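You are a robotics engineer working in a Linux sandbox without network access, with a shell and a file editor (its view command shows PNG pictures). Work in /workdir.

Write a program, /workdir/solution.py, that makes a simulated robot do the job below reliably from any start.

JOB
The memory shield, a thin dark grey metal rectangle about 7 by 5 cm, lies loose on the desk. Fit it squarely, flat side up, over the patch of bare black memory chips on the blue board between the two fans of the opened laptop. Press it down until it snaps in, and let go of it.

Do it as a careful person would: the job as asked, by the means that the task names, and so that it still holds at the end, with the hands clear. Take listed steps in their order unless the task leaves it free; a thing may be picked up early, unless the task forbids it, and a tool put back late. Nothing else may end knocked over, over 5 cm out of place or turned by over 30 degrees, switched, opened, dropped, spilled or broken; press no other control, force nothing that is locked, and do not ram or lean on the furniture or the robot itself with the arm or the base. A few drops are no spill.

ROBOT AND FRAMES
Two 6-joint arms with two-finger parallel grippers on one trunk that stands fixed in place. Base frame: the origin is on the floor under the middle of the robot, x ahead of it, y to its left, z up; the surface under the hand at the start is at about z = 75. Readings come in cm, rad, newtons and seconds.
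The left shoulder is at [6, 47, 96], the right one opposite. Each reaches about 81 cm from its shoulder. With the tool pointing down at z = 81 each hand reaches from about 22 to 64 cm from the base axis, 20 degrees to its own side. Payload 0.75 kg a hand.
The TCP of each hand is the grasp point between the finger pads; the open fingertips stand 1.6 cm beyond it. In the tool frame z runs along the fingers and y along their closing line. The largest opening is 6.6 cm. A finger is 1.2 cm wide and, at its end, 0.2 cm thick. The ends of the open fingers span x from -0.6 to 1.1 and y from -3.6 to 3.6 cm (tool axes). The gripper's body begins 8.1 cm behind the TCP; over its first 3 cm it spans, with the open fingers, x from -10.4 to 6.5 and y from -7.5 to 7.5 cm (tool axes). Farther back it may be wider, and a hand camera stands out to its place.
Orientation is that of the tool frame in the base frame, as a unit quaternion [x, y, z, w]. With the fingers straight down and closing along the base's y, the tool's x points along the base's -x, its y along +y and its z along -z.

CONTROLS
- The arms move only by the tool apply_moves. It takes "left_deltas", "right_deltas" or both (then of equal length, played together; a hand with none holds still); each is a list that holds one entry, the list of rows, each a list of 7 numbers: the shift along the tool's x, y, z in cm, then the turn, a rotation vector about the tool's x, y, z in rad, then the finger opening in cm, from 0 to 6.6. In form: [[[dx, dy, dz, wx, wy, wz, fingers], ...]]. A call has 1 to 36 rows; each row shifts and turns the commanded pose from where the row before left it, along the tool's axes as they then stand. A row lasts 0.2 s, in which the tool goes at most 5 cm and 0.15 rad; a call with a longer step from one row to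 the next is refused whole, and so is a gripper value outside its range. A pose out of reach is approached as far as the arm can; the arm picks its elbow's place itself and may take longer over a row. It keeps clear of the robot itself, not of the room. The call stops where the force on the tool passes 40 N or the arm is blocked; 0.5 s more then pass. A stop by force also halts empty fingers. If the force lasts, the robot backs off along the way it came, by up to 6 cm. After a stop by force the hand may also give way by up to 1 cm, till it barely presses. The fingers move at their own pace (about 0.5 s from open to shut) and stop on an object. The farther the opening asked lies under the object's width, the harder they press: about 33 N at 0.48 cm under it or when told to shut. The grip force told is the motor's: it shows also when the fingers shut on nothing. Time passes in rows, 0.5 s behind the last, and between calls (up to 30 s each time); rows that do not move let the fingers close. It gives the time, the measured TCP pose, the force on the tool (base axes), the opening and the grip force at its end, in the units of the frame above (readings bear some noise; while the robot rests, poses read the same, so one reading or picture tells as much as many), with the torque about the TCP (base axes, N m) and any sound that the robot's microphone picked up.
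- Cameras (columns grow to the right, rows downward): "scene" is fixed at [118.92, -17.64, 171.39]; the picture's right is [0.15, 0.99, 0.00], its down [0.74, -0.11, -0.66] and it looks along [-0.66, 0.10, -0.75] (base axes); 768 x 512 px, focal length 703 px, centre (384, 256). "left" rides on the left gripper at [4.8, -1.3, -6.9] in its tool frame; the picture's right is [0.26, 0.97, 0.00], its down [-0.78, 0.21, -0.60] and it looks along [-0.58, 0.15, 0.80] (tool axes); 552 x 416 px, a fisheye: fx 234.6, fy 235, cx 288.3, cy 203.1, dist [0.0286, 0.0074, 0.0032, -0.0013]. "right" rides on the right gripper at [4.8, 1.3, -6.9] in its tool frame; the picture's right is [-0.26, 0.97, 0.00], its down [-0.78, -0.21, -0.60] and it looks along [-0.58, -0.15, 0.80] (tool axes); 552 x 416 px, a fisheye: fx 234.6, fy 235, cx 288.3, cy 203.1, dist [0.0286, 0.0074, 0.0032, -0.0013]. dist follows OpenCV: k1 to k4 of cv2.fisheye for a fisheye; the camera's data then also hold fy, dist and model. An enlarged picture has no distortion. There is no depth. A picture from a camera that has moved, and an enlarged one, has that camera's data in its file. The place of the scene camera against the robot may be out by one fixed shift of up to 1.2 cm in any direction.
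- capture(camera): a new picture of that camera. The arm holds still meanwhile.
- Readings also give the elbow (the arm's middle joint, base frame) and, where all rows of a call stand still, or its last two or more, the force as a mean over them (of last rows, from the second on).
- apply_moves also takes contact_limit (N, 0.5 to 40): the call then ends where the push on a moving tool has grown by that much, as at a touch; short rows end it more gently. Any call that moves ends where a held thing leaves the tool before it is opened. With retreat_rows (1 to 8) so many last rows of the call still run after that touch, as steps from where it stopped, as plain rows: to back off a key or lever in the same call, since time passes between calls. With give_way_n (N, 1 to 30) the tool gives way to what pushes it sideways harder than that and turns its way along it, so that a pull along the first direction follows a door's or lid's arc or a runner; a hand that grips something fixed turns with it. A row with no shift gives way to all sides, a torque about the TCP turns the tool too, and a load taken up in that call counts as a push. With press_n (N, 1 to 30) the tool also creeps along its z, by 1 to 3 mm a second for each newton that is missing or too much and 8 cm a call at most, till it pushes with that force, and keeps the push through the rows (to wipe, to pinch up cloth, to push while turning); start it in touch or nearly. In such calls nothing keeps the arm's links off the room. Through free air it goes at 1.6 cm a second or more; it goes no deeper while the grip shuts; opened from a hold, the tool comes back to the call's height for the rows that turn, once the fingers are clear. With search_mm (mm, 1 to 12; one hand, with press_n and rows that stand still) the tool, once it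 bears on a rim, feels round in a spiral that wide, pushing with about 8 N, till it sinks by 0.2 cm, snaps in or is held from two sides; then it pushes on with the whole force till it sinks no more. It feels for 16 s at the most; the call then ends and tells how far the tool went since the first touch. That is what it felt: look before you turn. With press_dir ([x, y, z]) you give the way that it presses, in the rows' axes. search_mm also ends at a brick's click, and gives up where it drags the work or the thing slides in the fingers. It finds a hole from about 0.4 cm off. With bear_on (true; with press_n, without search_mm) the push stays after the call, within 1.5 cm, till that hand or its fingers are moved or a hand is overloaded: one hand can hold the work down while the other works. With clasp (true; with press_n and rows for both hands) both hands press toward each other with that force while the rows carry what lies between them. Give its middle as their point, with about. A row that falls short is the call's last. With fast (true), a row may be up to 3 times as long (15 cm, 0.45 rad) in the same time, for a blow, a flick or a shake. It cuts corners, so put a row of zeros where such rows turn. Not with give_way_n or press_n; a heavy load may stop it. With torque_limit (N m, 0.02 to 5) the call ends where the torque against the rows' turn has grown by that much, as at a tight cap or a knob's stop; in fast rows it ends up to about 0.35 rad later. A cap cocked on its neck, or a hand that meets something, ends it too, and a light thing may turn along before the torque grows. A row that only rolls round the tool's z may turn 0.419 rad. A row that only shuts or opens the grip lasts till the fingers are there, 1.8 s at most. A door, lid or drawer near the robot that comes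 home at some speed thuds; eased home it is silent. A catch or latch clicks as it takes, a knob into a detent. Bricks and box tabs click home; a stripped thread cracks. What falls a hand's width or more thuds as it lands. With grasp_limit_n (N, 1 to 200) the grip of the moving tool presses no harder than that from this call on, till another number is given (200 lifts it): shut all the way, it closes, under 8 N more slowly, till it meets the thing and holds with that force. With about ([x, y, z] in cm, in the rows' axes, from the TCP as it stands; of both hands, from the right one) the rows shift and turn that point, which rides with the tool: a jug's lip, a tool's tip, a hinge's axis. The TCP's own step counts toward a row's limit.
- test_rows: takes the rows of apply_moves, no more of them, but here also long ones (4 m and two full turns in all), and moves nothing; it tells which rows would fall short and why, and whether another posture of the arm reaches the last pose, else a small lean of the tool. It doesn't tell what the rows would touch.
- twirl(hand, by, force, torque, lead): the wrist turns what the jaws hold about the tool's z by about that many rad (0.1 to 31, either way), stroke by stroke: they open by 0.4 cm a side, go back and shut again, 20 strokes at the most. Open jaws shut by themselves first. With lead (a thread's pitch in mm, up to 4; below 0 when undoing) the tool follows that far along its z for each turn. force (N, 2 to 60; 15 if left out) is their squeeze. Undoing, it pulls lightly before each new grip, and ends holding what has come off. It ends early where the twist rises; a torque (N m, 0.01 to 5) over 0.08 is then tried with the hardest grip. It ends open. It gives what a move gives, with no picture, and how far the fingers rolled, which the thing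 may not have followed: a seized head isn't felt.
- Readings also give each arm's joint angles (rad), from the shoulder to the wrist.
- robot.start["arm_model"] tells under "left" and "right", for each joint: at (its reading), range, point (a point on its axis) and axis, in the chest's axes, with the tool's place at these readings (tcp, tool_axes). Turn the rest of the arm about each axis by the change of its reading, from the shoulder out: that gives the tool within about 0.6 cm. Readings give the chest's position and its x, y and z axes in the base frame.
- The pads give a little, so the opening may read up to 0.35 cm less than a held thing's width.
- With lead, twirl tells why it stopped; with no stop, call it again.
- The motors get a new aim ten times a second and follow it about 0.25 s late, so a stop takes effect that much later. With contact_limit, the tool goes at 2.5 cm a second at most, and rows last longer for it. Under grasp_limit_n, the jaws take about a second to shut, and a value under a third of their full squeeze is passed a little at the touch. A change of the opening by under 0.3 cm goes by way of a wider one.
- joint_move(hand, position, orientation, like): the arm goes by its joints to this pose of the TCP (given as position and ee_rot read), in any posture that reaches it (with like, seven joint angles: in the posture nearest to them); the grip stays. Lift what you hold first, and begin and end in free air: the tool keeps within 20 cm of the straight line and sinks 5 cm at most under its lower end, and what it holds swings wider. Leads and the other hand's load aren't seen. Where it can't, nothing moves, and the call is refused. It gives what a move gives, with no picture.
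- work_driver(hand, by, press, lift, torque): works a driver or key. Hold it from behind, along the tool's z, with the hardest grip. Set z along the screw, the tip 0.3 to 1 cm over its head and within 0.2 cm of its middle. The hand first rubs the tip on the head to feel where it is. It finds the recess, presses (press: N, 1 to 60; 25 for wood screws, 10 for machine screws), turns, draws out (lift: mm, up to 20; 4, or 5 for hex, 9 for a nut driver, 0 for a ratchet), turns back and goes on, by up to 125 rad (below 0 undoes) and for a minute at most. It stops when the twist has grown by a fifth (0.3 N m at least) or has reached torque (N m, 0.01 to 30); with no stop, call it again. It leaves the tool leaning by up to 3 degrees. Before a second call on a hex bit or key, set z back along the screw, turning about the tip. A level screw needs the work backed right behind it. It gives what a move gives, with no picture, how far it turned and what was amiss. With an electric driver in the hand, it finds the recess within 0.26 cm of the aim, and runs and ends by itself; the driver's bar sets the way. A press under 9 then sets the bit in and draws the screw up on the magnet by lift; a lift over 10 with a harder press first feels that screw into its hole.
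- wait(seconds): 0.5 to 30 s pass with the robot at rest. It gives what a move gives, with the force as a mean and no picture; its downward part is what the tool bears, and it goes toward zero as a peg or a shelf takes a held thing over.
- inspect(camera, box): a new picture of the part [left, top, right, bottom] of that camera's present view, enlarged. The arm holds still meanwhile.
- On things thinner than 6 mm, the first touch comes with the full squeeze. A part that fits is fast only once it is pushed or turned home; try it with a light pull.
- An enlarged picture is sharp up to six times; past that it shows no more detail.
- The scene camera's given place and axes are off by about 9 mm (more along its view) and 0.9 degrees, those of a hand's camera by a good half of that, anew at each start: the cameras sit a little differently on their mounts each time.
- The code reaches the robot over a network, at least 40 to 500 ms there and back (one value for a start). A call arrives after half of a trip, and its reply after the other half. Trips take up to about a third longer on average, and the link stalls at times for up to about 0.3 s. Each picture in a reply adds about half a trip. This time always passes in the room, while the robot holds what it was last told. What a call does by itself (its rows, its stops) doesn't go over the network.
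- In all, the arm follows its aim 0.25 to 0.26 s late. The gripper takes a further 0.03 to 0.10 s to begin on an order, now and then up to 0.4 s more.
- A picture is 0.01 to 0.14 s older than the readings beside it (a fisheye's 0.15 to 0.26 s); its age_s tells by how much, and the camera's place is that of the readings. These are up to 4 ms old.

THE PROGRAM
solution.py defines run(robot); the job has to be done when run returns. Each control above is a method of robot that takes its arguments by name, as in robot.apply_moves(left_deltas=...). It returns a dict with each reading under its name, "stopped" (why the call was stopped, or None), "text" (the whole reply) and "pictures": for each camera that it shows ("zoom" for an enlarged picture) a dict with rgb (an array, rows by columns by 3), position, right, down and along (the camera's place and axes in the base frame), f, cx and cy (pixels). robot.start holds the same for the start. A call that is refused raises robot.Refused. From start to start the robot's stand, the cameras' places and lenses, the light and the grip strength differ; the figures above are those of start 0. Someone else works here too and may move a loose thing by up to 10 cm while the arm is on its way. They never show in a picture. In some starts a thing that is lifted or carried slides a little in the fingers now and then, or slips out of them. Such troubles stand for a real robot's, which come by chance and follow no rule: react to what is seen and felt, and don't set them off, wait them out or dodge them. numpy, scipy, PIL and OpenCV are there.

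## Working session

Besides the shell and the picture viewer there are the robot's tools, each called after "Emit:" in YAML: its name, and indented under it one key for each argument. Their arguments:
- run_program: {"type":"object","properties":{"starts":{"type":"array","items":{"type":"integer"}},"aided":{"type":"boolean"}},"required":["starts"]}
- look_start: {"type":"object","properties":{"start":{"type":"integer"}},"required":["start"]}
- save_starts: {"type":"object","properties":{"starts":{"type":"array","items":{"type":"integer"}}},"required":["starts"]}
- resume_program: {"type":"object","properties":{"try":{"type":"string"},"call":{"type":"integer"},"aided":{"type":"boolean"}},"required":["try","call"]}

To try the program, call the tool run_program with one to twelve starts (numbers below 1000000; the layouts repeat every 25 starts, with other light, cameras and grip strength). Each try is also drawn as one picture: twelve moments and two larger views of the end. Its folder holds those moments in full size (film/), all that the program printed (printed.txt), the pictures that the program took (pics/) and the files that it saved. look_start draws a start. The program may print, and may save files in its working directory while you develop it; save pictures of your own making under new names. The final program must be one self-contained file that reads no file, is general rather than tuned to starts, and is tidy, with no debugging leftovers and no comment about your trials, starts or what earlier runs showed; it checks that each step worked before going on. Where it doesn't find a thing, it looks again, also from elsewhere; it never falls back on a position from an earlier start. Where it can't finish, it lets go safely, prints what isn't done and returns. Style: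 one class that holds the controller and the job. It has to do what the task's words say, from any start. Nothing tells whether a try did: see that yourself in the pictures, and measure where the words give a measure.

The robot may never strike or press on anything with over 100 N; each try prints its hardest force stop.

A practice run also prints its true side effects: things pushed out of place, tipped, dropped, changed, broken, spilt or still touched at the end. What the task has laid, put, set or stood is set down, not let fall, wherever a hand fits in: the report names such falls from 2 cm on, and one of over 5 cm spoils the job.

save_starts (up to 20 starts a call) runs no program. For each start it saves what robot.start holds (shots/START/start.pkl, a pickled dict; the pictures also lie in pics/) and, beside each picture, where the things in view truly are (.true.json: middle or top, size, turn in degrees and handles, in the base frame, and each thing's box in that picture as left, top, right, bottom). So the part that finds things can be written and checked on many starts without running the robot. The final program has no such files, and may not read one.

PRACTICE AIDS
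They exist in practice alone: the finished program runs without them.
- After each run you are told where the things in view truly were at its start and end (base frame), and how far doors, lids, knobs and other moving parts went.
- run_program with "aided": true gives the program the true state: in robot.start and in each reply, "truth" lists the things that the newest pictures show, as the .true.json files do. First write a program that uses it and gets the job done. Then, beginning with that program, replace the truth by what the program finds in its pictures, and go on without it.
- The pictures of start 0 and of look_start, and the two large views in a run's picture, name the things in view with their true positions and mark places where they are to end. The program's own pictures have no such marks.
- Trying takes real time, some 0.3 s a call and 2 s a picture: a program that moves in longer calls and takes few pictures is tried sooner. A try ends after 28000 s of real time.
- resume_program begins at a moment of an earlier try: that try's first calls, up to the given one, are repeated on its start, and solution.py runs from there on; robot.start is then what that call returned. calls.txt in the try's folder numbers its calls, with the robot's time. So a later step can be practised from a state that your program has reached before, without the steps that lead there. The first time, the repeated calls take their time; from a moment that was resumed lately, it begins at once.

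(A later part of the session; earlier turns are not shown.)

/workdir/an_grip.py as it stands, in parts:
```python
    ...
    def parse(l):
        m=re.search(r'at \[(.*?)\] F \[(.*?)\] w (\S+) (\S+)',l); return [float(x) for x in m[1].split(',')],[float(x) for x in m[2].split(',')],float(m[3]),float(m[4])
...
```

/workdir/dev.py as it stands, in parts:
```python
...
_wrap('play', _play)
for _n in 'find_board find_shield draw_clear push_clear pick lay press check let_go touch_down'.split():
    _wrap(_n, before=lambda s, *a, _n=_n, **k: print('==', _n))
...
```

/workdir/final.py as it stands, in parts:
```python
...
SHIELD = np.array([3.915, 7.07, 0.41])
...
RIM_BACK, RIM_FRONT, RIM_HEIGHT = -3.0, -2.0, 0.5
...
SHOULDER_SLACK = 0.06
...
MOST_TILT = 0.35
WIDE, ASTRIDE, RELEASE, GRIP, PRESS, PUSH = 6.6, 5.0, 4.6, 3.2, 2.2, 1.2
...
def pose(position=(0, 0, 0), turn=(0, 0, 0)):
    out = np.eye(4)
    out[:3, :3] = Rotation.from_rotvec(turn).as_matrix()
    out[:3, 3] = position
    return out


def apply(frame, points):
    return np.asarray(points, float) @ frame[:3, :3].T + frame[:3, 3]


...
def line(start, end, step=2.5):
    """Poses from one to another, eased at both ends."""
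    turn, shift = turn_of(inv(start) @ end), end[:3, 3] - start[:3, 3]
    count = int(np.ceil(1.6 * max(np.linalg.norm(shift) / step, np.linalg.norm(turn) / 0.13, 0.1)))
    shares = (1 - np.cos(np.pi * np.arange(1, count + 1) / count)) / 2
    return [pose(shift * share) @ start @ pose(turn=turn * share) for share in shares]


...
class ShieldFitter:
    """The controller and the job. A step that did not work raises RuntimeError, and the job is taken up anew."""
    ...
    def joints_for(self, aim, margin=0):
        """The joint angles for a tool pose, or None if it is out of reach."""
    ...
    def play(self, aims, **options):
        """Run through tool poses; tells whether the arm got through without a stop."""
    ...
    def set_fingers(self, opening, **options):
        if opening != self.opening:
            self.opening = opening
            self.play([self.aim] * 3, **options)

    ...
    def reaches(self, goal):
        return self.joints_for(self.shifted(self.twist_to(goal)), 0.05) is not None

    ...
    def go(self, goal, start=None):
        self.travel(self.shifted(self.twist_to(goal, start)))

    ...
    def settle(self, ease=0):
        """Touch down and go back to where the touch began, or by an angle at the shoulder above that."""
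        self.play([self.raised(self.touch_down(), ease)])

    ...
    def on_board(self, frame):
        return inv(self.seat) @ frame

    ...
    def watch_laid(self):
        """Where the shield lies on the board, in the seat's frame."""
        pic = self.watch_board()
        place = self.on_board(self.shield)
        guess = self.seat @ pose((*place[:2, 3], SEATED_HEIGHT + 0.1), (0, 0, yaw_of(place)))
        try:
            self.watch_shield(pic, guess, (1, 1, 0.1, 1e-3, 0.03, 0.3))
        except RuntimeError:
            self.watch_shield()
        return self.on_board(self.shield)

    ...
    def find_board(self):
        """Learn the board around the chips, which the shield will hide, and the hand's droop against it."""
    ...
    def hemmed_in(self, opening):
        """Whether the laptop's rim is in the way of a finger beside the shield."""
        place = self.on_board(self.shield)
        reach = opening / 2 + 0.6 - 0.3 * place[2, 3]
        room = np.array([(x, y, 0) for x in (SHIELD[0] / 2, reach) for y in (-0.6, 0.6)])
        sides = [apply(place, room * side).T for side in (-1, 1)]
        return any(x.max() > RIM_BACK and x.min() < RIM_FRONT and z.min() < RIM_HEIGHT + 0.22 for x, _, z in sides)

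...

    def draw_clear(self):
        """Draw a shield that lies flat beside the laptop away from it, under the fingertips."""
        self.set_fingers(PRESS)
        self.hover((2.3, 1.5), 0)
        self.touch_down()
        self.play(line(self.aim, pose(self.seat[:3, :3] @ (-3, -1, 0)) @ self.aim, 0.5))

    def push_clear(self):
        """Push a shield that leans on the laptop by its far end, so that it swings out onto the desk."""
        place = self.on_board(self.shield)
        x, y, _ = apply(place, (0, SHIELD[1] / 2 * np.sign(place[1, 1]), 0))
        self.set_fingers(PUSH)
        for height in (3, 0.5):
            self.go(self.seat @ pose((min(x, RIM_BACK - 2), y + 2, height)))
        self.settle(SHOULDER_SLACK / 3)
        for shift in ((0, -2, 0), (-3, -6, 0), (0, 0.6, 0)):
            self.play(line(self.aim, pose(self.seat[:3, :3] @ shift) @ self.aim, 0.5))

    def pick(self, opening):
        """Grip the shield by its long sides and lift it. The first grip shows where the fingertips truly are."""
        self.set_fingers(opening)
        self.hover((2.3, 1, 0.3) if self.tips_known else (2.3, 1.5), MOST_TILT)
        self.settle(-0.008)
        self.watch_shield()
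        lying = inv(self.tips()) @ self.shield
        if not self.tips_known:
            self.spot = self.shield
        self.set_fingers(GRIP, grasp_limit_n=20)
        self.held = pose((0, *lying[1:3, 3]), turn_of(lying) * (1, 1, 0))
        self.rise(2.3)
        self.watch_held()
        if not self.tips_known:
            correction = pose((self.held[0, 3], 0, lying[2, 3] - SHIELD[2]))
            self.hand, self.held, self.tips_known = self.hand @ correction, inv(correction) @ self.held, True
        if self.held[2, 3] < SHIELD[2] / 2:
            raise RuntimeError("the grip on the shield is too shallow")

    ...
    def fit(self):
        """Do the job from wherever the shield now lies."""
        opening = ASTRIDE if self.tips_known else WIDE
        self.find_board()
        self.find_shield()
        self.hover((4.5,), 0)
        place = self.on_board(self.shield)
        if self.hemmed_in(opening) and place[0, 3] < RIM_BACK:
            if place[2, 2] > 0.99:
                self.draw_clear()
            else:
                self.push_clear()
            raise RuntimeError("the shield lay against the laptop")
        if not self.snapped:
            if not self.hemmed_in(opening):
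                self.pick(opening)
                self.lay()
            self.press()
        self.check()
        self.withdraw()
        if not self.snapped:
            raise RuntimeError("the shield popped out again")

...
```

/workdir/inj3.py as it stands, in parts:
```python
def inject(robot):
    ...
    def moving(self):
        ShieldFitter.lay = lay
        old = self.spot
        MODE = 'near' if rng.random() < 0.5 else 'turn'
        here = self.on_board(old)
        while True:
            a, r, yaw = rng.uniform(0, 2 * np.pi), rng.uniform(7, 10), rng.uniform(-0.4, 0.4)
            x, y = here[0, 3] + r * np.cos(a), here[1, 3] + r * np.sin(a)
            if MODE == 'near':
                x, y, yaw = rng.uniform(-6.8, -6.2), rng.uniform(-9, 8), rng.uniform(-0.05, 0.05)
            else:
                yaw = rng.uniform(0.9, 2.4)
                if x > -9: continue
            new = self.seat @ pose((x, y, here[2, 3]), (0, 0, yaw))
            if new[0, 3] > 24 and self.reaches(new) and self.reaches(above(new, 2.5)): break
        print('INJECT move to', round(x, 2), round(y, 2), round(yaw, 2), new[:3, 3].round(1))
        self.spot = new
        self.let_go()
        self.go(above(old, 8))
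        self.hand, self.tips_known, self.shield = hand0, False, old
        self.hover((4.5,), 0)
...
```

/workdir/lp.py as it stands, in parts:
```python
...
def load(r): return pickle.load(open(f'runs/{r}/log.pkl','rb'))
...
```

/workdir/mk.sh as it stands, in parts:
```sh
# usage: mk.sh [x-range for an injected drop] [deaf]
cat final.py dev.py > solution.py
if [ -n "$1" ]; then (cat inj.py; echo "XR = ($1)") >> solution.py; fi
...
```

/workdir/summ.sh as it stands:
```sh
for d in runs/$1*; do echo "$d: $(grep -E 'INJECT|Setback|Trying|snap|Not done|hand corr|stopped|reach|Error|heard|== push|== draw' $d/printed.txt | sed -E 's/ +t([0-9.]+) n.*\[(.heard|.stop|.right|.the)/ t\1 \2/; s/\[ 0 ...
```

```bash
cd /workdir && bash summ.sh 031 | sed -E 's/hand corr[^|]*\|//g; s/Setback: the shield lay against the laptop./L/g; s/Setback: the shield is not where it was./N/g; s/== draw_clear/D/g' | cut -c1-330; sed -n '/== draw_clear/,$p' runs/031_start16/printed.txt | grep -vE 'fit_board|fit_shield|search_|fit_seat|TRUE' | cut -c1-140 | sed -n '1,26p'
```

```text
runs/031_start10:   INJECT move to -6.68 2.61 0.01 [32.   2.4 76.4]|N|D|L|D|L|D|L|D|L|D|L|   t357.8 'heard: snap']|OK| last  [0.01 0.02 0.48][0.1 0.  0.1] tips/s lay 5
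runs/031_start12:   INJECT move to -6.66 2.85 0.01 [37.1  2.2 74.9]|N|D|L|D|L|D|L|D|L|D|L|D|L|   t409.1 'heard: snap']|OK| last  [0.   0.02 0.52][0.1 0.5 0.1] tips/s lay 10
runs/031_start14:   INJECT move to -16.96 -4.36 1.06 [27.4 -5.3 76.1]|N|   t172.7 'heard: snap']|OK| last  [0.   0.01 0.48][ 0.1  0.1 -0.2] tip lay 4
runs/031_start15:   INJECT move to -9.14 -8.59 1.41 [ 35.  -10.1  75.2]|N|   t165.6 'heard: snap']|OK| last  [0.01 0.02 0.54][0.1 0.3 0.2] tips/s lay 5
runs/031_start16:   INJECT move to -6.33 -0.65 0.05 [37.8 -1.  75.8]|N|D|L|D|L|D|L|D|L|D|L|D|L|D|L|D|L|D|L|Not done: the shield is not snapped in over the memory chips.| last  [-6.63 -0.63 -0.66][ 0.2 -0.2  1.7]  lay 0
runs/031_start17:   INJECT move to -6.59 0.08 -0.01 [37.1 -0.3 76.3]|N|D|L|D|L|D|L|D|L|D|L|D|L|   t400.3 'heard: snap']|OK| last  [-0.    0.01  0.47][ 0.  -0.   0.4]  lay 4
runs/031_start19:   INJECT move to -6.38 -6.88 -0.03 [36.5 -7.1 76.3]|N|D|L|D|L|D|L|D|L|D|L|D|L|D|L|D|L|   t432.1 'heard: snap']|OK| last  [0.02 0.04 0.52][0.1 0.1 0.3] tips/s lay 12
runs/031_start20:   INJECT move to -6.68 3.18 -0.01 [36.4  1.9 75. ]|N|D|L|D|L|D|L|D|L|D|L|D|L|D|L|D|L|D|L|Not done: the shield is not snapped in over the memory chips.| last  [-6.78  4.   -0.59][ 1.5  7.8 -1.3]  lay 0
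== draw_clear
   t107.2 n3 lag [-0.01  0.19 -0.25] at [38.19, -1.57, 81.73] F [-10.9, -15.0, 2.2] w 2.13 0.1 
   t108.6 n3 lag [-0.1  -0.01 -0.66] at [38.27, -1.28, 80.12] F [2.5, 3.7, 6.0] w 2.13 0.0 
  shield/seat [-6.12 -0.67 -0.66][ 0.2 -0.5  2.4] tips/shield [0.16 0.25 2.72][ 0.  -0.  -0.3] tipz 2.06
   t112.0 n4 lag [ 0.07  0.07 -0.27] at [38.0, -1.57, 78.52] F [-12.1, -15.4, 2.6] w 2.13 0.1 
  shield/seat [-6.12 -0.69 -0.68][ 0.2 -0.3  2.3] tips/shield [-0.18 -0.07  1.11][-0.6  0.9  0.4] tipz 0.43
== touch_down
   t115.1 n2 lag [ 0.04  0.06 -0.22] at [38.03, -1.56, 78.23] F [-12.8, -16.0, 3.4] w 2.13 0.1 
   t116.3 n2 lag [ 0.08  0.09 -0.28] at [37.99, -1.59, 78.04] F [-9.3, -12.4, 4.2] w 2.13 0.0 
   t117.4 n2 lag [ 0.04  0.08 -0.24] at [38.03, -1.58, 77.75] F [-8.4, -10.8, 4.0] w 2.13 0.0 
   t118.6 n2 lag [-0.05 -0.01 -0.46] at [38.12, -1.49, 77.72] F [-3.7, -3.4, 4.2] w 2.13 0.0 
   t119.8 n2 lag [ 0.    0.05 -0.28] at [38.07, -1.55, 77.29] F [-3.9, -4.9, 4.7] w 2.13 0.0 
   t121.0 n2 lag [-0.05  0.   -0.44] at [38.12, -1.5, 77.21] F [-4.7, -4.7, 5.2] w 2.13 0.1 
   t122.2 n2 lag [-0.09 -0.06 -0.51] at [38.16, -1.44, 77.03] F [-4.0, -4.8, 5.4] w 2.13 0.0 
   t123.3 n2 lag [-0.12 -0.1  -0.75] at [38.19, -1.4, 77.02] F [-2.6, -2.0, 6.7] w 2.13 0.1 
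   t124.6 n2 lag [-0.18 -0.17 -0.99] at [38.25, -1.33, 77.01] F [-1.5, -1.5, 8.8] w 2.14 0.0 
   t125.8 n2 lag [-0.21 -0.21 -1.23] at [38.28, -1.29, 77.0] F [-1.3, -0.8, 10.5] w 2.14 0.0 
   t127.0 n2 lag [-0.22 -0.21 -1.46] at [38.29, -1.29, 76.99] F [-5.8, -5.7, 13.1] w 2.14 0.4 
   t130.0 n11 lag [-1.53 -0.45 -1.5 ] at [36.62, -2.09, 77.03] F [17.4, 15.5, 9.7] w 2.08 0.1 
Setback: the shield lay against the laptop.
== let_go
   t131.6 n4 lag [0.09 0.6  1.77] at [35.97, -1.65, 79.17] F [4.1, 4.7, -8.1] w 2.16 0.1 
   t133.4 n3 lag [0.1  0.53 1.52] at [35.96, -1.58, 79.42] F [8.0, 10.1, -6.6] w 6.6 0.1 
== find_board
   t135.7 n7 lag [ 0.07  0.19 -0.08] at [44.3, -0.41, 83.16] F [-18.6, -21.0, -0.4] w 6.6 0.2 
  seat [44.21 -0.27 76.44][-0.2  0.1  0.4] tips [0.08 0.48 5.17][ 2.1 -0.6  1. ] 218 droop [1.4  2.59 0.  ]
```

```bash
cd /workdir && for d in runs/02[0-8]*; do grep -m1 'hand corr' $d/printed.txt; done | sed -E 's/.*corr \[([^]]*)\].*/\1/' | awk '{print $1}' | sort -n | tr '\n' ' '
python3 - <<'EOF'
s = open('final.py').read()
def sub(old, new):
    global s
    assert s.count(old) == 1, (s.count(old), old)
    s = s.replace(old, new)
a, b = s.index('    def draw_clear(self):'), s.index('    def pick(self')
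s = s[:a] + '''    def push_clear(self):
        """Push a shield that lies against the laptop by its far end, so that it swings out onto the desk."""
        place = self.on_board(self.shield)
        x, y, _ = apply(place, (0, SHIELD[1] / 2 * np.sign(place[1, 1]), 0))
        for lean in (0, MOST_TILT / 2, MOST_TILT):
            goals = [self.seat @ pose((min(x, RIM_BACK - 2), y + 2, height), (lean, 0, 0)) for height in (3, 0.5)]
            if all(self.reaches(pose((0, 1.5, 0)) @ goal) for goal in goals):
                break
        self.set_fingers(PUSH)
        for goal in goals:
            self.go(goal)
        self.settle(SHOULDER_SLACK / 3)
        for shift in ((0, -2, 0), (-3, -6, 0), (0, 0.6, 0)):
            self.play(line(self.aim, pose(self.seat[:3, :3] @ shift) @ self.aim, 0.5))

''' + s[b:]
sub('''        place = self.on_board(self.shield)
        if self.hemmed_in(opening) and place[0, 3] < RIM_BACK:
            if place[2, 2] > 0.99:
                self.draw_clear()
            else:
                self.push_clear()
''', '''        opening = ASTRIDE if self.tips_known or self.hemmed_in(WIDE) else WIDE
        if self.hemmed_in(opening) and self.on_board(self.shield)[0, 3] < RIM_BACK:
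            self.push_clear()
''')
sub('''        opening = ASTRIDE if self.tips_known else WIDE
        self.find_board()''', '''        self.find_board()''')
open('final.py', 'w').write(s)
i = open('inj3.py').read()
i = i.replace("MODE = 'near' if rng.random() < 0.5 else 'turn'", "MODE = 'near'").replace("rng.uniform(-6.8, -6.2), rng.uniform(-9, 8)", "rng.uniform(-6.7, -5.6), rng.uniform(-3, 8)")
open('inj3.py', 'w').write(i)
EOF
sed -i "s/find_shield draw_clear push_clear/find_shield push_clear/" dev.py
cat > t_lean.py <<'EOF'
import pickle, numpy as np, glob
from final import *
class R: pass
r = R(); r.start = pickle.load(open(sorted(glob.glob('shots/*/start.pkl'))[0], 'rb'))
f = ShieldFitter(r)
f.state = dict(r.start); j = np.array(r.start['right_joint angles']); j[6] = 2.0; f.state['right_joint angles'] = j
for x in (32, 37, 42):
    print(x, [max([y for y in range(-10, 25) if all(f.joints_for(pose((x, y, z), (lean, 0, 0)) @ inv(f.hand), 0.05) is not None for z in (75.4, 79.4))], default=None) for lean in (-0.17, 0, 0.17, 0.35)])
EOF
python3 t_lean.py; cat final.py dev.py inj3.py > solution.py; python3 -c "import solution"
```

```text
-0.75 -0.72 -0.7 -0.29 -0.27 -0.26 -0.23 -0.21 -0.18 -0.17 -0.16 -0.14 -0.07 -0.02 0.02 0.03 0.03 0.04 0.04 0.05 0.05 0.06 0.07 0.15 0.18 0.26 0.26 0.27 0.28 0.3 0.39 0.4 0.42 0.45 0.45 0.45 0.46 0.49 0.49 0.56 0.68 0.78 0.78 0.79 32 [6, 10, 13, 16]
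37 [4, 7, 11, 14]
42 [0, 4, 7, 10]
```

```bash
cd /workdir && sed -i 's/opening = ASTRIDE if self.tips_known or self.hemmed_in(WIDE) else WIDE/opening = ASTRIDE if self.tips_known else WIDE/' final.py && cat final.py dev.py inj3.py > solution.py; python3 -c "import solution"
```

```text
(no output)
```

Emit:
run_program:
  starts: [10,12,16,20,24,9]
  aided: true

```text
start 10: the program ran to its end; ended at 243 s after 146 calls; force stops 0; side effects: none; picture: runs/032_start10/film.png
truly, at the start (base frame, cm): opened laptop middle [46.9, -2.0, 76.1], turned 90.0 degrees; right laptop fan middle [40.0, 10.7, 76.4], turned to -0.0 degrees (shut 0.0, open 360.0); left laptop fan middle [40.1, -10.8, 76.4], turned to -0.0 degrees (shut 0.0, open 360.0); wireless card middle [44.1, -11.7, 76.2], turned 90.0 degrees; memory shield middle [30.0, -2.0, 75.2], turned -90.0 degrees; opened laptop's lid middle [47.0, -2.0, 75.2], turned to -0.0 degrees (shut 0.0, open 130.0); touchpad module middle [53.8, -0.1, 76.0], turned 90.0 degrees; laptop battery middle [34.7, -39.4, 75.3], turned -166.0 degrees; drive's plug middle [39.7, -47.1, 75.4], turned -180.0 degrees; drive lead middle [50.1, -47.2, 75.4]; grey parts tray middle [64.4, -34.5, 75.9], turned -90.0 degrees; USB cable middle [53.7, -47.2, 76.8]; adapter's barrel plug middle [45.3, -53.1, 78.5], turned 0.0 degrees; hinge cover middle [67.3, 18.5, 75.3], turned -85.0 degrees; USB plug middle [64.7, -41.6, 75.3], turned -8.0 degrees; precision screwdriver middle [70.0, -6.5, 75.9], turned -90.0 degrees
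truly, at the end (base frame, cm): opened laptop middle [46.9, -2.0, 76.1], turned 90.0 degrees; left laptop fan middle [40.1, -10.8, 76.4], turned to 0.0 degrees (shut 0.0, open 360.0); memory shield middle [38.7, -1.0, 76.3], turned -90.0 degrees; wireless card middle [44.1, -11.7, 76.2], turned 90.0 degrees; opened laptop's lid middle [47.0, -2.0, 75.2], turned to -0.0 degrees (shut 0.0, open 130.0); right laptop fan middle [40.0, 10.7, 76.4], turned to 0.0 degrees (shut 0.0, open 360.0); tiny screw middle [50.3, 4.3, 75.9], turned 90.0 degrees; touchpad module middle [53.9, -0.1, 76.0], turned 90.0 degrees; laptop battery middle [34.7, -39.4, 75.3], turned -166.0 degrees; precision screwdriver middle [70.0, -6.5, 75.9], turned -90.0 degrees; drive's plug middle [39.7, -47.1, 75.4], turned -180.0 degrees; screwdriver's swivel cap middle [70.0, 0.8, 75.9], turned to -0.0 degrees (shut 0.0, open 360.0); grey parts tray middle [64.4, -34.5, 75.9], turned -90.0 degrees; drive lead middle [50.1, -47.2, 75.4]
truly, parts that move: right laptop fan turns from 0 (shut) to 360 (open) degrees: -0 at the start, -0 to -0 on the way, 0 at the end; left laptop fan turns from 0 (shut) to 360 (open) degrees: -0 at the start, -0 to -0 on the way, 0 at the end; opened laptop's lid turns from 0 (shut) to 130 (open) degrees: -0 at the start, -0 to -0 on the way, -0 at the end; screwdriver's swivel cap turns from 0 (shut) to 360 (open) degrees: -0 at the start, -0 to -0 on the way, -0 at the end
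                                                                                                                                                                                                                                                                                                                                                                                                                                                                                                                                                                                                                                                                                                                                                                                                                                                                                                                                                                                                                                                                                                                                                                                                                                                                                                                                                                                                                                                                                                                                                                                                                                                                                                                                                                                                                                                                                                                                                                                                                                                                                                                                                                                                                                                                                                                                                                                                                                                                                                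                                                                                                end

start 12: the program ran to its end; ended at 267 s after 142 calls; force stops 0; side effects: none; picture: runs/032_start12/film.png
truly, at the start (base frame, cm): opened laptop middle [51.9, -2.0, 76.1], turned 90.0 degrees; left laptop fan middle [45.1, -10.8, 76.4], turned to -0.0 degrees (shut 0.0, open 360.0); wireless card middle [49.1, -11.7, 76.2], turned 90.0 degrees; memory shield middle [35.0, -2.0, 75.2], turned -90.0 degrees; right laptop fan middle [45.0, 10.7, 76.4], turned to -0.0 degrees (shut 0.0, open 360.0); laptop battery middle [39.7, -39.4, 75.3], turned -166.0 degrees; opened laptop's lid middle [52.0, -2.0, 75.2], turned to -0.0 degrees (shut 0.0, open 130.0); touchpad module middle [58.8, -0.1, 76.0], turned 90.0 degrees; drive's plug middle [44.7, -47.1, 75.4], turned -180.0 degrees; drive lead middle [55.1, -47.2, 75.4]; adapter's barrel plug middle [50.3, -53.1, 78.5], turned 0.0 degrees; USB cable middle [58.7, -47.2, 76.8]; grey parts tray middle [69.4, -34.5, 75.9], turned -90.0 degrees; adapter lead middle [39.6, -58.7, 78.5]
truly, at the end (base frame, cm): opened laptop middle [52.2, -1.9, 76.1], turned 90.0 degrees; left laptop fan middle [45.3, -10.7, 76.4], turned to 0.0 degrees (shut 0.0, open 360.0); memory shield middle [43.9, -0.9, 76.3], turned -90.0 degrees; wireless card middle [49.3, -11.7, 76.2], turned 90.0 degrees; opened laptop's lid middle [52.2, -1.9, 75.2], turned to -0.0 degrees (shut 0.0, open 130.0); right laptop fan middle [45.3, 10.8, 76.4], turned to 0.0 degrees (shut 0.0, open 360.0); tiny screw middle [55.5, 4.4, 75.9], turned 90.0 degrees; touchpad module middle [59.1, 0.0, 76.0], turned 90.0 degrees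; laptop battery middle [39.7, -39.4, 75.3], turned -166.0 degrees; precision screwdriver middle [75.0, -6.5, 75.9], turned -90.0 degrees; drive's plug middle [44.7, -47.1, 75.4], turned -180.0 degrees; screwdriver's swivel cap middle [75.0, 0.7, 75.9], turned to -0.0 degrees (shut 0.0, open 360.0); grey parts tray middle [69.4, -34.5, 75.9], turned -90.0 degrees; drive lead middle [55.1, -47.2, 75.4]
truly, parts that move: left laptop fan turns from 0 (shut) to 360 (open) degrees: -0 at the start, -0 to -0 on the way, 0 at the end; right laptop fan turns from 0 (shut) to 360 (open) degrees: -0 at the start, -0 to -0 on the way, 0 at the end; opened laptop's lid turns from 0 (shut) to 130 (open) degrees: -0 at the start, -0 to -0 on the way, -0 at the end; screwdriver's swivel cap turns from 0 (shut) to 360 (open) degrees: -0 at the start, -0 to -0 on the way, -0 at the end
                                                                                                                                                                                                                                                                                                                                                                                                                                                                                                                                                                                                                                                                                                                                                                                                                                                                                                                                                                                                                                                                                                                                                                                                                                                                                                                                                                                                                                                                                                                                                                        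                                                                                                                                                                                                                                                                                                                                                                                                                                                                                                                                                                                                                                                                                                                                                                                                                                                                                                                                                                                                                        end

start 16: the program ran to its end; ended at 357 s after 197 calls; force stops 0; side effects: none; picture: runs/032_start16/film.png
truly, at the start (base frame, cm): opened laptop middle [51.9, -2.0, 76.1], turned 90.0 degrees; left laptop fan middle [45.1, -10.8, 76.4], turned to -0.0 degrees (shut 0.0, open 360.0); wireless card middle [49.1, -11.7, 76.2], turned 90.0 degrees; memory shield middle [35.0, -2.0, 75.2], turned -90.0 degrees; right laptop fan middle [45.0, 10.7, 76.4], turned to -0.0 degrees (shut 0.0, open 360.0); opened laptop's lid middle [52.0, -2.0, 75.2], turned to -0.0 degrees (shut 0.0, open 130.0); laptop battery middle [39.7, -39.4, 75.3], turned -166.0 degrees; touchpad module middle [58.8, -0.1, 76.0], turned 90.0 degrees; drive's plug middle [44.7, -47.1, 75.4],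 turned -180.0 degrees; drive lead middle [55.1, -47.2, 75.4]; grey parts tray middle [69.4, -34.5, 75.9], turned -90.0 degrees; USB cable middle [58.7, -47.2, 76.8]; adapter's barrel plug middle [50.3, -53.1, 78.5], turned 0.0 degrees; precision screwdriver middle [75.0, -6.5, 75.9], turned -90.0 degrees
truly, at the end (base frame, cm): opened laptop middle [52.0, -2.0, 76.1], turned 90.0 degrees; left laptop fan middle [45.2, -10.7, 76.4], turned to 0.0 degrees (shut 0.0, open 360.0); memory shield middle [43.8, -0.9, 76.3], turned -90.0 degrees; wireless card middle [49.1, -11.7, 76.2], turned 90.0 degrees; opened laptop's lid middle [52.1, -2.0, 75.2], turned to -0.0 degrees (shut 0.0, open 130.0); right laptop fan middle [45.2, 10.7, 76.4], turned to 0.0 degrees (shut 0.0, open 360.0); tiny screw middle [55.4, 4.3, 75.9], turned 90.0 degrees; touchpad module middle [59.0, -0.1, 76.0], turned 90.0 degrees; laptop battery middle [39.7, -39.4, 75.3], turned -166.0 degrees; precision screwdriver middle [75.0, -6.5, 75.9], turned -90.0 degrees; drive's plug middle [44.7, -47.1, 75.4], turned -180.0 degrees; screwdriver's swivel cap middle [75.0, 0.7, 75.9], turned to -0.0 degrees (shut 0.0, open 360.0); grey parts tray middle [69.4, -34.5, 75.9], turned -90.0 degrees; drive lead middle [55.1, -47.2, 75.4]
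truly, parts that move: left laptop fan turns from 0 (shut) to 360 (open) degrees: -0 at the start, -0 to -0 on the way, 0 at the end; right laptop fan turns from 0 (shut) to 360 (open) degrees: -0 at the start, -0 to -0 on the way, 0 at the end; opened laptop's lid turns from 0 (shut) to 130 (open) degrees: -0 at the start, -0 to -0 on the way, -0 at the end; tweezers leaf turns from 0 (shut) to 4 (open) degrees: -0 at the start, -0 to -0 on the way, -0 at the end; screwdriver's swivel cap turns from 0 (shut) to 360 (open) degrees: -0 at the start, -0 to -0 on the way, -0 at the end
                                                                                                                                                                                                                                                                                                                                                                                                                                                                                                                                                                                                                                                                                                                                                                                                                                                                                                                                                                                                                                                                                                                                                                                                                                                                                                                                                                                                                                                                                                                                                                                                                                                                                                                                                                                                                                                                                 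                                                                                                                                                                                                                                                                                                                                                                                                                                                                                                                                                                                                                                                                                                               end

start 20: the program ran to its end; ended at 228 s after 128 calls; force stops 0; side effects: none; picture: runs/032_start20/film.png
truly, at the start (base frame, cm): opened laptop middle [51.9, -2.0, 76.1], turned 90.0 degrees; right laptop fan middle [45.0, 10.7, 76.4], turned to -0.0 degrees (shut 0.0, open 360.0); memory shield middle [35.0, -2.0, 75.2], turned -90.0 degrees; left laptop fan middle [45.1, -10.8, 76.4], turned to -0.0 degrees (shut 0.0, open 360.0); wireless card middle [49.1, -11.7, 76.2], turned 90.0 degrees; opened laptop's lid middle [52.0, -2.0, 75.2], turned to -0.0 degrees (shut 0.0, open 130.0); touchpad module middle [58.8, -0.1, 76.0], turned 90.0 degrees; laptop battery middle [39.7, -39.4, 75.3], turned -166.0 degrees; drive's plug middle [44.7, -47.1, 75.4], turned -180.0 degrees; hinge cover middle [72.3, 18.5, 75.3], turned -85.0 degrees
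truly, at the end (base frame, cm): opened laptop middle [52.0, -2.0, 76.1], turned 90.0 degrees; left laptop fan middle [45.1, -10.8, 76.4], turned to -0.0 degrees (shut 0.0, open 360.0); wireless card middle [49.1, -11.7, 76.2], turned 90.0 degrees; memory shield middle [43.7, -1.0, 76.3], turned -90.0 degrees; opened laptop's lid middle [52.0, -2.0, 75.2], turned to -0.0 degrees (shut 0.0, open 130.0); right laptop fan middle [45.0, 10.7, 76.4], turned to -0.0 degrees (shut 0.0, open 360.0); touchpad module middle [58.9, -0.1, 76.0], turned 90.0 degrees; laptop battery middle [39.7, -39.4, 75.3], turned -166.0 degrees; drive's plug middle [44.7, -47.1, 75.4], turned -180.0 degrees; precision screwdriver middle [75.0, -6.5, 75.9], turned -90.0 degrees; screwdriver's swivel cap middle [75.0, 0.8, 75.9], turned to -0.0 degrees (shut 0.0, open 360.0); grey parts tray middle [69.4, -34.5, 75.9], turned -90.0 degrees; drive lead middle [55.1, -47.2, 75.4]; USB cable middle [58.7, -47.2, 76.8]
truly, parts that move: right laptop fan turns from 0 (shut) to 360 (open) degrees: -0 at the start, -0 to -0 on the way, -0 at the end; left laptop fan turns from 0 (shut) to 360 (open) degrees: -0 at the start, -0 to -0 on the way, -0 at the end; opened laptop's lid turns from 0 (shut) to 130 (open) degrees: -0 at the start, -0 to -0 on the way, -0 at the end; screwdriver's swivel cap turns from 0 (shut) to 360 (open) degrees: -0 at the start, -0 to -0 on the way, -0 at the end
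                                                                                                                                                                                                                                                                                                                                                                                                                                                                                                                                                                                                                                                                                                                                                                                                                                                                                                                                                                                                                                                                                                                                                                                                                                                                                                                                                                                                                                                                                                                                                                                                                                                                                                                                                                                                                                                                                                                                                                                                                                                                                                                                                                                                                                                                                                                                                                                                                                                                                                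                                                                                                end

start 24: the program ran to its end; ended at 290 s after 164 calls; force stops 0; side effects: none; picture: runs/032_start24/film.png
truly, at the start (base frame, cm): opened laptop middle [51.9, -2.0, 76.1], turned 90.0 degrees; right laptop fan middle [45.0, 10.7, 76.4], turned to -0.0 degrees (shut 0.0, open 360.0); left laptop fan middle [45.1, -10.8, 76.4], turned to -0.0 degrees (shut 0.0, open 360.0); wireless card middle [49.1, -11.7, 76.2], turned 90.0 degrees; memory shield middle [35.0, -2.0, 75.2], turned -90.0 degrees; opened laptop's lid middle [52.0, -2.0, 75.2], turned to -0.0 degrees (shut 0.0, open 130.0); laptop battery middle [39.7, -39.4, 75.3], turned -166.0 degrees; touchpad module middle [58.8, -0.1, 76.0], turned 90.0 degrees; drive's plug middle [44.7, -47.1, 75.4], turned -180.0 degrees; hinge cover middle [72.3, 18.5, 75.3], turned -85.0 degrees; drive lead middle [55.1, -47.2, 75.4]; USB cable middle [58.7, -47.2, 76.8]; grey parts tray middle [69.4, -34.5, 75.9], turned -90.0 degrees; screwdriver's swivel cap middle [75.0, 0.7, 75.9], turned to -0.0 degrees (shut 0.0, open 360.0); precision screwdriver middle [75.0, -6.5, 75.9], turned -90.0 degrees
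truly, at the end (base frame, cm): opened laptop middle [52.2, -2.0, 76.1], turned 90.0 degrees; left laptop fan middle [45.3, -10.7, 76.4], turned to -0.0 degrees (shut 0.0, open 360.0); memory shield middle [43.9, -0.9, 76.3], turned 90.0 degrees; wireless card middle [49.2, -11.7, 76.2], turned 90.0 degrees; opened laptop's lid middle [52.2, -2.0, 75.2], turned to -0.0 degrees (shut 0.0, open 130.0); right laptop fan middle [45.3, 10.7, 76.4], turned to -0.0 degrees (shut 0.0, open 360.0); tiny screw middle [55.5, 4.3, 75.9], turned 90.0 degrees; touchpad module middle [59.1, -0.1, 76.0], turned 90.0 degrees; laptop battery middle [39.7, -39.4, 75.3], turned -166.0 degrees; precision screwdriver middle [75.0, -6.5, 75.9], turned -90.0 degrees; drive's plug middle [44.7, -47.1, 75.4], turned -180.0 degrees; screwdriver's swivel cap middle [75.0, 0.7, 75.9], turned to -0.0 degrees (shut 0.0, open 360.0); grey parts tray middle [69.4, -34.5, 75.9], turned -90.0 degrees; drive lead middle [55.1, -47.2, 75.4]
truly, parts that move: right laptop fan turns from 0 (shut) to 360 (open) degrees: -0 at the start, -0 to -0 on the way, -0 at the end; left laptop fan turns from 0 (shut) to 360 (open) degrees: -0 at the start, -0 to -0 on the way, -0 at the end; opened laptop's lid turns from 0 (shut) to 130 (open) degrees: -0 at the start, -0 to -0 on the way, -0 at the end; screwdriver's swivel cap turns from 0 (shut) to 360 (open) degrees: -0 at the start, -0 to -0 on the way, -0 at the end; tweezers leaf turns from 0 (shut) to 4 (open) degrees: -0 at the start, -0 to -0 on the way, -0 at the end
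                                                                                                                                                                                                                                                                                                                                                                                                                                                                                                                                                                                                                                                                                                                                                                                                                                                                                                                                                                                                                                                                                                                                                                                                                                                                                                                                                                                                                                                                                                                                                                                                                                                                                                                                                                                                                                                                                                                                                                                                                                                                                                                                                                                                                                                                                                                                                                                                                                                                                                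                                                                                                end

start 9: the program ran to its end; ended at 227 s after 148 calls; force stops 0; side effects: none; picture: runs/032_start9/film.png
truly, at the start (base frame, cm): opened laptop middle [56.9, -7.0, 76.1], turned 90.0 degrees; right laptop fan middle [50.0, 5.7, 76.4], turned to -0.0 degrees (shut 0.0, open 360.0); left laptop fan middle [50.1, -15.8, 76.4], turned to -0.0 degrees (shut 0.0, open 360.0); wireless card middle [54.1, -16.7, 76.2], turned 90.0 degrees; laptop battery middle [44.7, -44.4, 75.3], turned -166.0 degrees; memory shield middle [40.0, -7.0, 75.2], turned -90.0 degrees; opened laptop's lid middle [57.0, -7.0, 75.2], turned to -0.0 degrees (shut 0.0, open 130.0); drive's plug middle [49.7, -52.1, 75.4], turned -180.0 degrees; touchpad module middle [63.8, -5.1, 76.0], turned 90.0 degrees; drive lead middle [60.1, -52.2, 75.4]; USB cable middle [63.7, -52.3, 76.8]; adapter's barrel plug middle [55.3, -58.1, 78.5], turned 0.0 degrees; grey parts tray middle [74.4, -39.5, 75.9], turned -90.0 degrees; adapter lead middle [44.6, -63.7, 78.5]; USB plug middle [74.7, -46.6, 75.3], turned -8.0 degrees; portable hard drive middle [73.5, -51.4, 76.1], turned -91.0 degrees
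truly, at the end (base frame, cm): opened laptop middle [57.4, -6.9, 76.1], turned 90.0 degrees; left laptop fan middle [50.5, -15.6, 76.4], turned to -0.0 degrees (shut 0.0, open 360.0); memory shield middle [49.1, -5.8, 76.3], turned -91.0 degrees; wireless card middle [54.4, -16.6, 76.2], turned 90.0 degrees; opened laptop's lid middle [57.4, -6.9, 75.2], turned to -0.0 degrees (shut 0.0, open 130.0); right laptop fan middle [50.5, 5.8, 76.4], turned to -0.0 degrees (shut 0.0, open 360.0); touchpad module middle [64.3, -5.0, 76.0], turned 90.0 degrees; laptop battery middle [44.7, -44.4, 75.3], turned -166.0 degrees; precision screwdriver middle [80.0, -11.5, 75.9], turned -90.0 degrees; screwdriver's swivel cap middle [80.0, -4.3, 75.9], turned to -0.0 degrees (shut 0.0, open 360.0); drive's plug middle [49.7, -52.1, 75.4], turned -180.0 degrees; grey parts tray middle [74.4, -39.5, 75.9], turned -90.0 degrees; drive lead middle [60.1, -52.2, 75.4]; USB cable middle [63.7, -52.3, 76.8]
truly, parts that move: right laptop fan turns from 0 (shut) to 360 (open) degrees: -0 at the start, -0 to -0 on the way, -0 at the end; left laptop fan turns from 0 (shut) to 360 (open) degrees: -0 at the start, -0 to -0 on the way, -0 at the end; opened laptop's lid turns from 0 (shut) to 130 (open) degrees: -0 at the start, -0 to -0 on the way, -0 at the end; screwdriver's swivel cap turns from 0 (shut) to 360 (open) degrees: -0 at the start, -0 to -0 on the way, -0 at the end; tweezers leaf turns from 0 (shut) to 4 (open) degrees: -0 at the start, -0 to -0 on the way, -0 at the end
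                                                                                                                                                                                                                                                                                                                                                                                                                                                                                                                                                                                                                                                                                                                                                                                                                                                                                                                                                                                                                                                                                                                                                                                                                                                                                                                                                                                                                                                                                                                                                                                                                                                                                                                                                                                                                                                                                                                                                                                                                                                                                                                                                                                                                                                                                                                                                                                                                                                                                                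                                                                                                end
```

```bash
cd /workdir && bash summ.sh 032 | sed -E 's/hand corr[^|]*\|//g; s/Setback: the shield lay against the laptop./L/g; s/Setback: the shield is not where it was./N/g; s/== push_clear/P/g' | cut -c1-330; for s in 24 16; do sed -n '/INJECT/,$p' runs/032_start$s/printed.txt | grep -E "TRUE|^== p|Setback" | sed -E 's/laptop.*//; s/TRUE//; s/tilt //' | uniq | tr -s ' ' | tr '\n' '|' | cut -c1-700; echo; done
```

```text
runs/032_start10:   INJECT move to -6.55 -0.84 0.02 [32.1 -1.  76.4]|N|P|L|   t226.0 'heard: snap']|OK| last  [0.01 0.02 0.49][ 0.1  0.2 -0.1] tip lay 4
runs/032_start12:   INJECT move to -5.71 -0.39 0.02 [38.1 -1.  74.9]|N|P|L|   t247.7 'heard: snap']|OK| last  [-0.    0.03  0.53][0.1 0.4 0.3] tip lay 10
runs/032_start16:   INJECT move to -6.03 5.58 -0.0 [38.   5.2 75.8]|N|P|L|P|L|   t340.4 'heard: snap']|OK| last  [0.   0.03 0.49][0.1 0.1 0.1] tips/s lay 10
runs/032_start20:   INJECT move to -6.63 -0.8 0.02 [36.4 -2.1 74.9]|N|P|L|   t211.3 'heard: snap']|OK| last  [0.02 0.03 0.53][0.1 0.2 0.1] tips/s lay 6
runs/032_start24:   INJECT move to -5.7 5.49 -0.05 [37.7  4.9 75.7]|N|P|L|   t274.4 'heard: snap']|OK| last  [0.   0.02 0.49][ 0.1 -0.1  0.2] tip lay 10
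runs/032_start9:   INJECT move to -5.65 0.45 -0.01 [43.2 -5.7 74.9]|N|P|L|   t211.4 'heard: snap']|OK| last  [0.01 0.02 0.52][ 0.1 -0.2  0. ] tip lay 13
 [-5.9 5.5 -0.9] -93.0 0 |Setback: the shield is not where it was.| [-5.9 5.5 -0.9] -93.0 0 |== push_clear|Setback: the shield lay against the | [-10.2 -0.9 -0.9] -117.0 0 |== pick| [-10.2 -0.9 -0.9] -117.0 0 | [-10.5 -1.2 1. ] -117.0 0 | [-0.4 -0.1 2.1] 89.0 1 | [-0.2 0. 1.3] 90.0 0 | [-0.2 0. 0.9] 90.0 0 | [-0. 0.1 0.8] 90.0 0 | [0.1 0.1 0.7] 90.0 1 | [-0. 0. 0.4] 89.0 0 | [-0.1 0.1 1.4] 89.0 0 | [-0.1 0.1 1.2] 90.0 0 | [-0.1 0.1 0.8] 90.0 0 | [-0.1 0.1 0.4] 90.0 0 |== press| [-0.1 0.1 0.4] 90.0 0 | [-0.1 0.1 0.2] 90.0 0 |

 [-6. 5.7 -0.9] -89.0 0 |Setback: the shield is not where it was.| [-6. 5.7 -0.9] -89.0 0 |== push_clear|Setback: the shield lay against the | [-6.8 -0.4 -0.9] -78.0 0 |== push_clear|Setback: the shield lay against the | [-7.6 -5.9 -0.9] -66.0 0 |== pick| [-7.6 -5.9 -0.9] -66.0 0 | [-6.9 -5.6 1.6] -66.0 1 | [-0.3 0.2 1.9] -90.0 2 | [0.1 0. 1.3] -90.0 2 | [ 0.1 -0.1 1. ] -90.0 2 | [0.1 0. 1. ] -90.0 2 | [-0. 0. 0.5] -90.0 2 | [-0. 0.1 1.9] -90.0 2 | [0.1 0.2 1.3] -90.0 1 | [0.1 0.1 1. ] -90.0 2 | [-0. 0.1 1. ] -90.0 2 | [-0. 0.1 0.4] -90.0 0 |== press| [-0. 0.1 0.4] -90.0 0 | [-0. 0.1 0.2] -90.0 0 |
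```

```bash
cd /workdir && cp final.py solution.py && python3 - <<'EOF'
import ast, re
src = open('solution.py').read()
tree = ast.parse(src)
names = [n.name for n in ast.walk(tree) if isinstance(n, ast.FunctionDef)]
names += [t.id for n in tree.body if isinstance(n, ast.Assign) for x in n.targets for t in ast.walk(x) if isinstance(t, ast.Name)]
names += [a.asname or a.name for n in tree.body if isinstance(n, (ast.Import, ast.ImportFrom)) for a in n.names]
print('unused:', [n for n in names if len(re.findall(r'\b' + n + r'\b', src)) < 2])
print('classes:', [n.name for n in ast.walk(tree) if isinstance(n, ast.ClassDef)])
print([l.strip() for l in src.splitlines() if re.search(r'print\(|open\(|truth|pickle|^\s*#', l)])
EOF
wc -l solution.py
```

```text
unused: ['__init__']
classes: ['ShieldFitter']
["# The desk, the shield, and the board with the laptop's rim beside it", '# The arm and the hand', '# The pictures', '# Poses', '# Pictures', '# Arm', '# Cameras', '# Job', 'print(f"Setback: {setback}.")', 'print("The shield is snapped in over the memory chips.")', 'print("Not done: the shield is not snapped in over the memory chips.")']
787 solution.py
```

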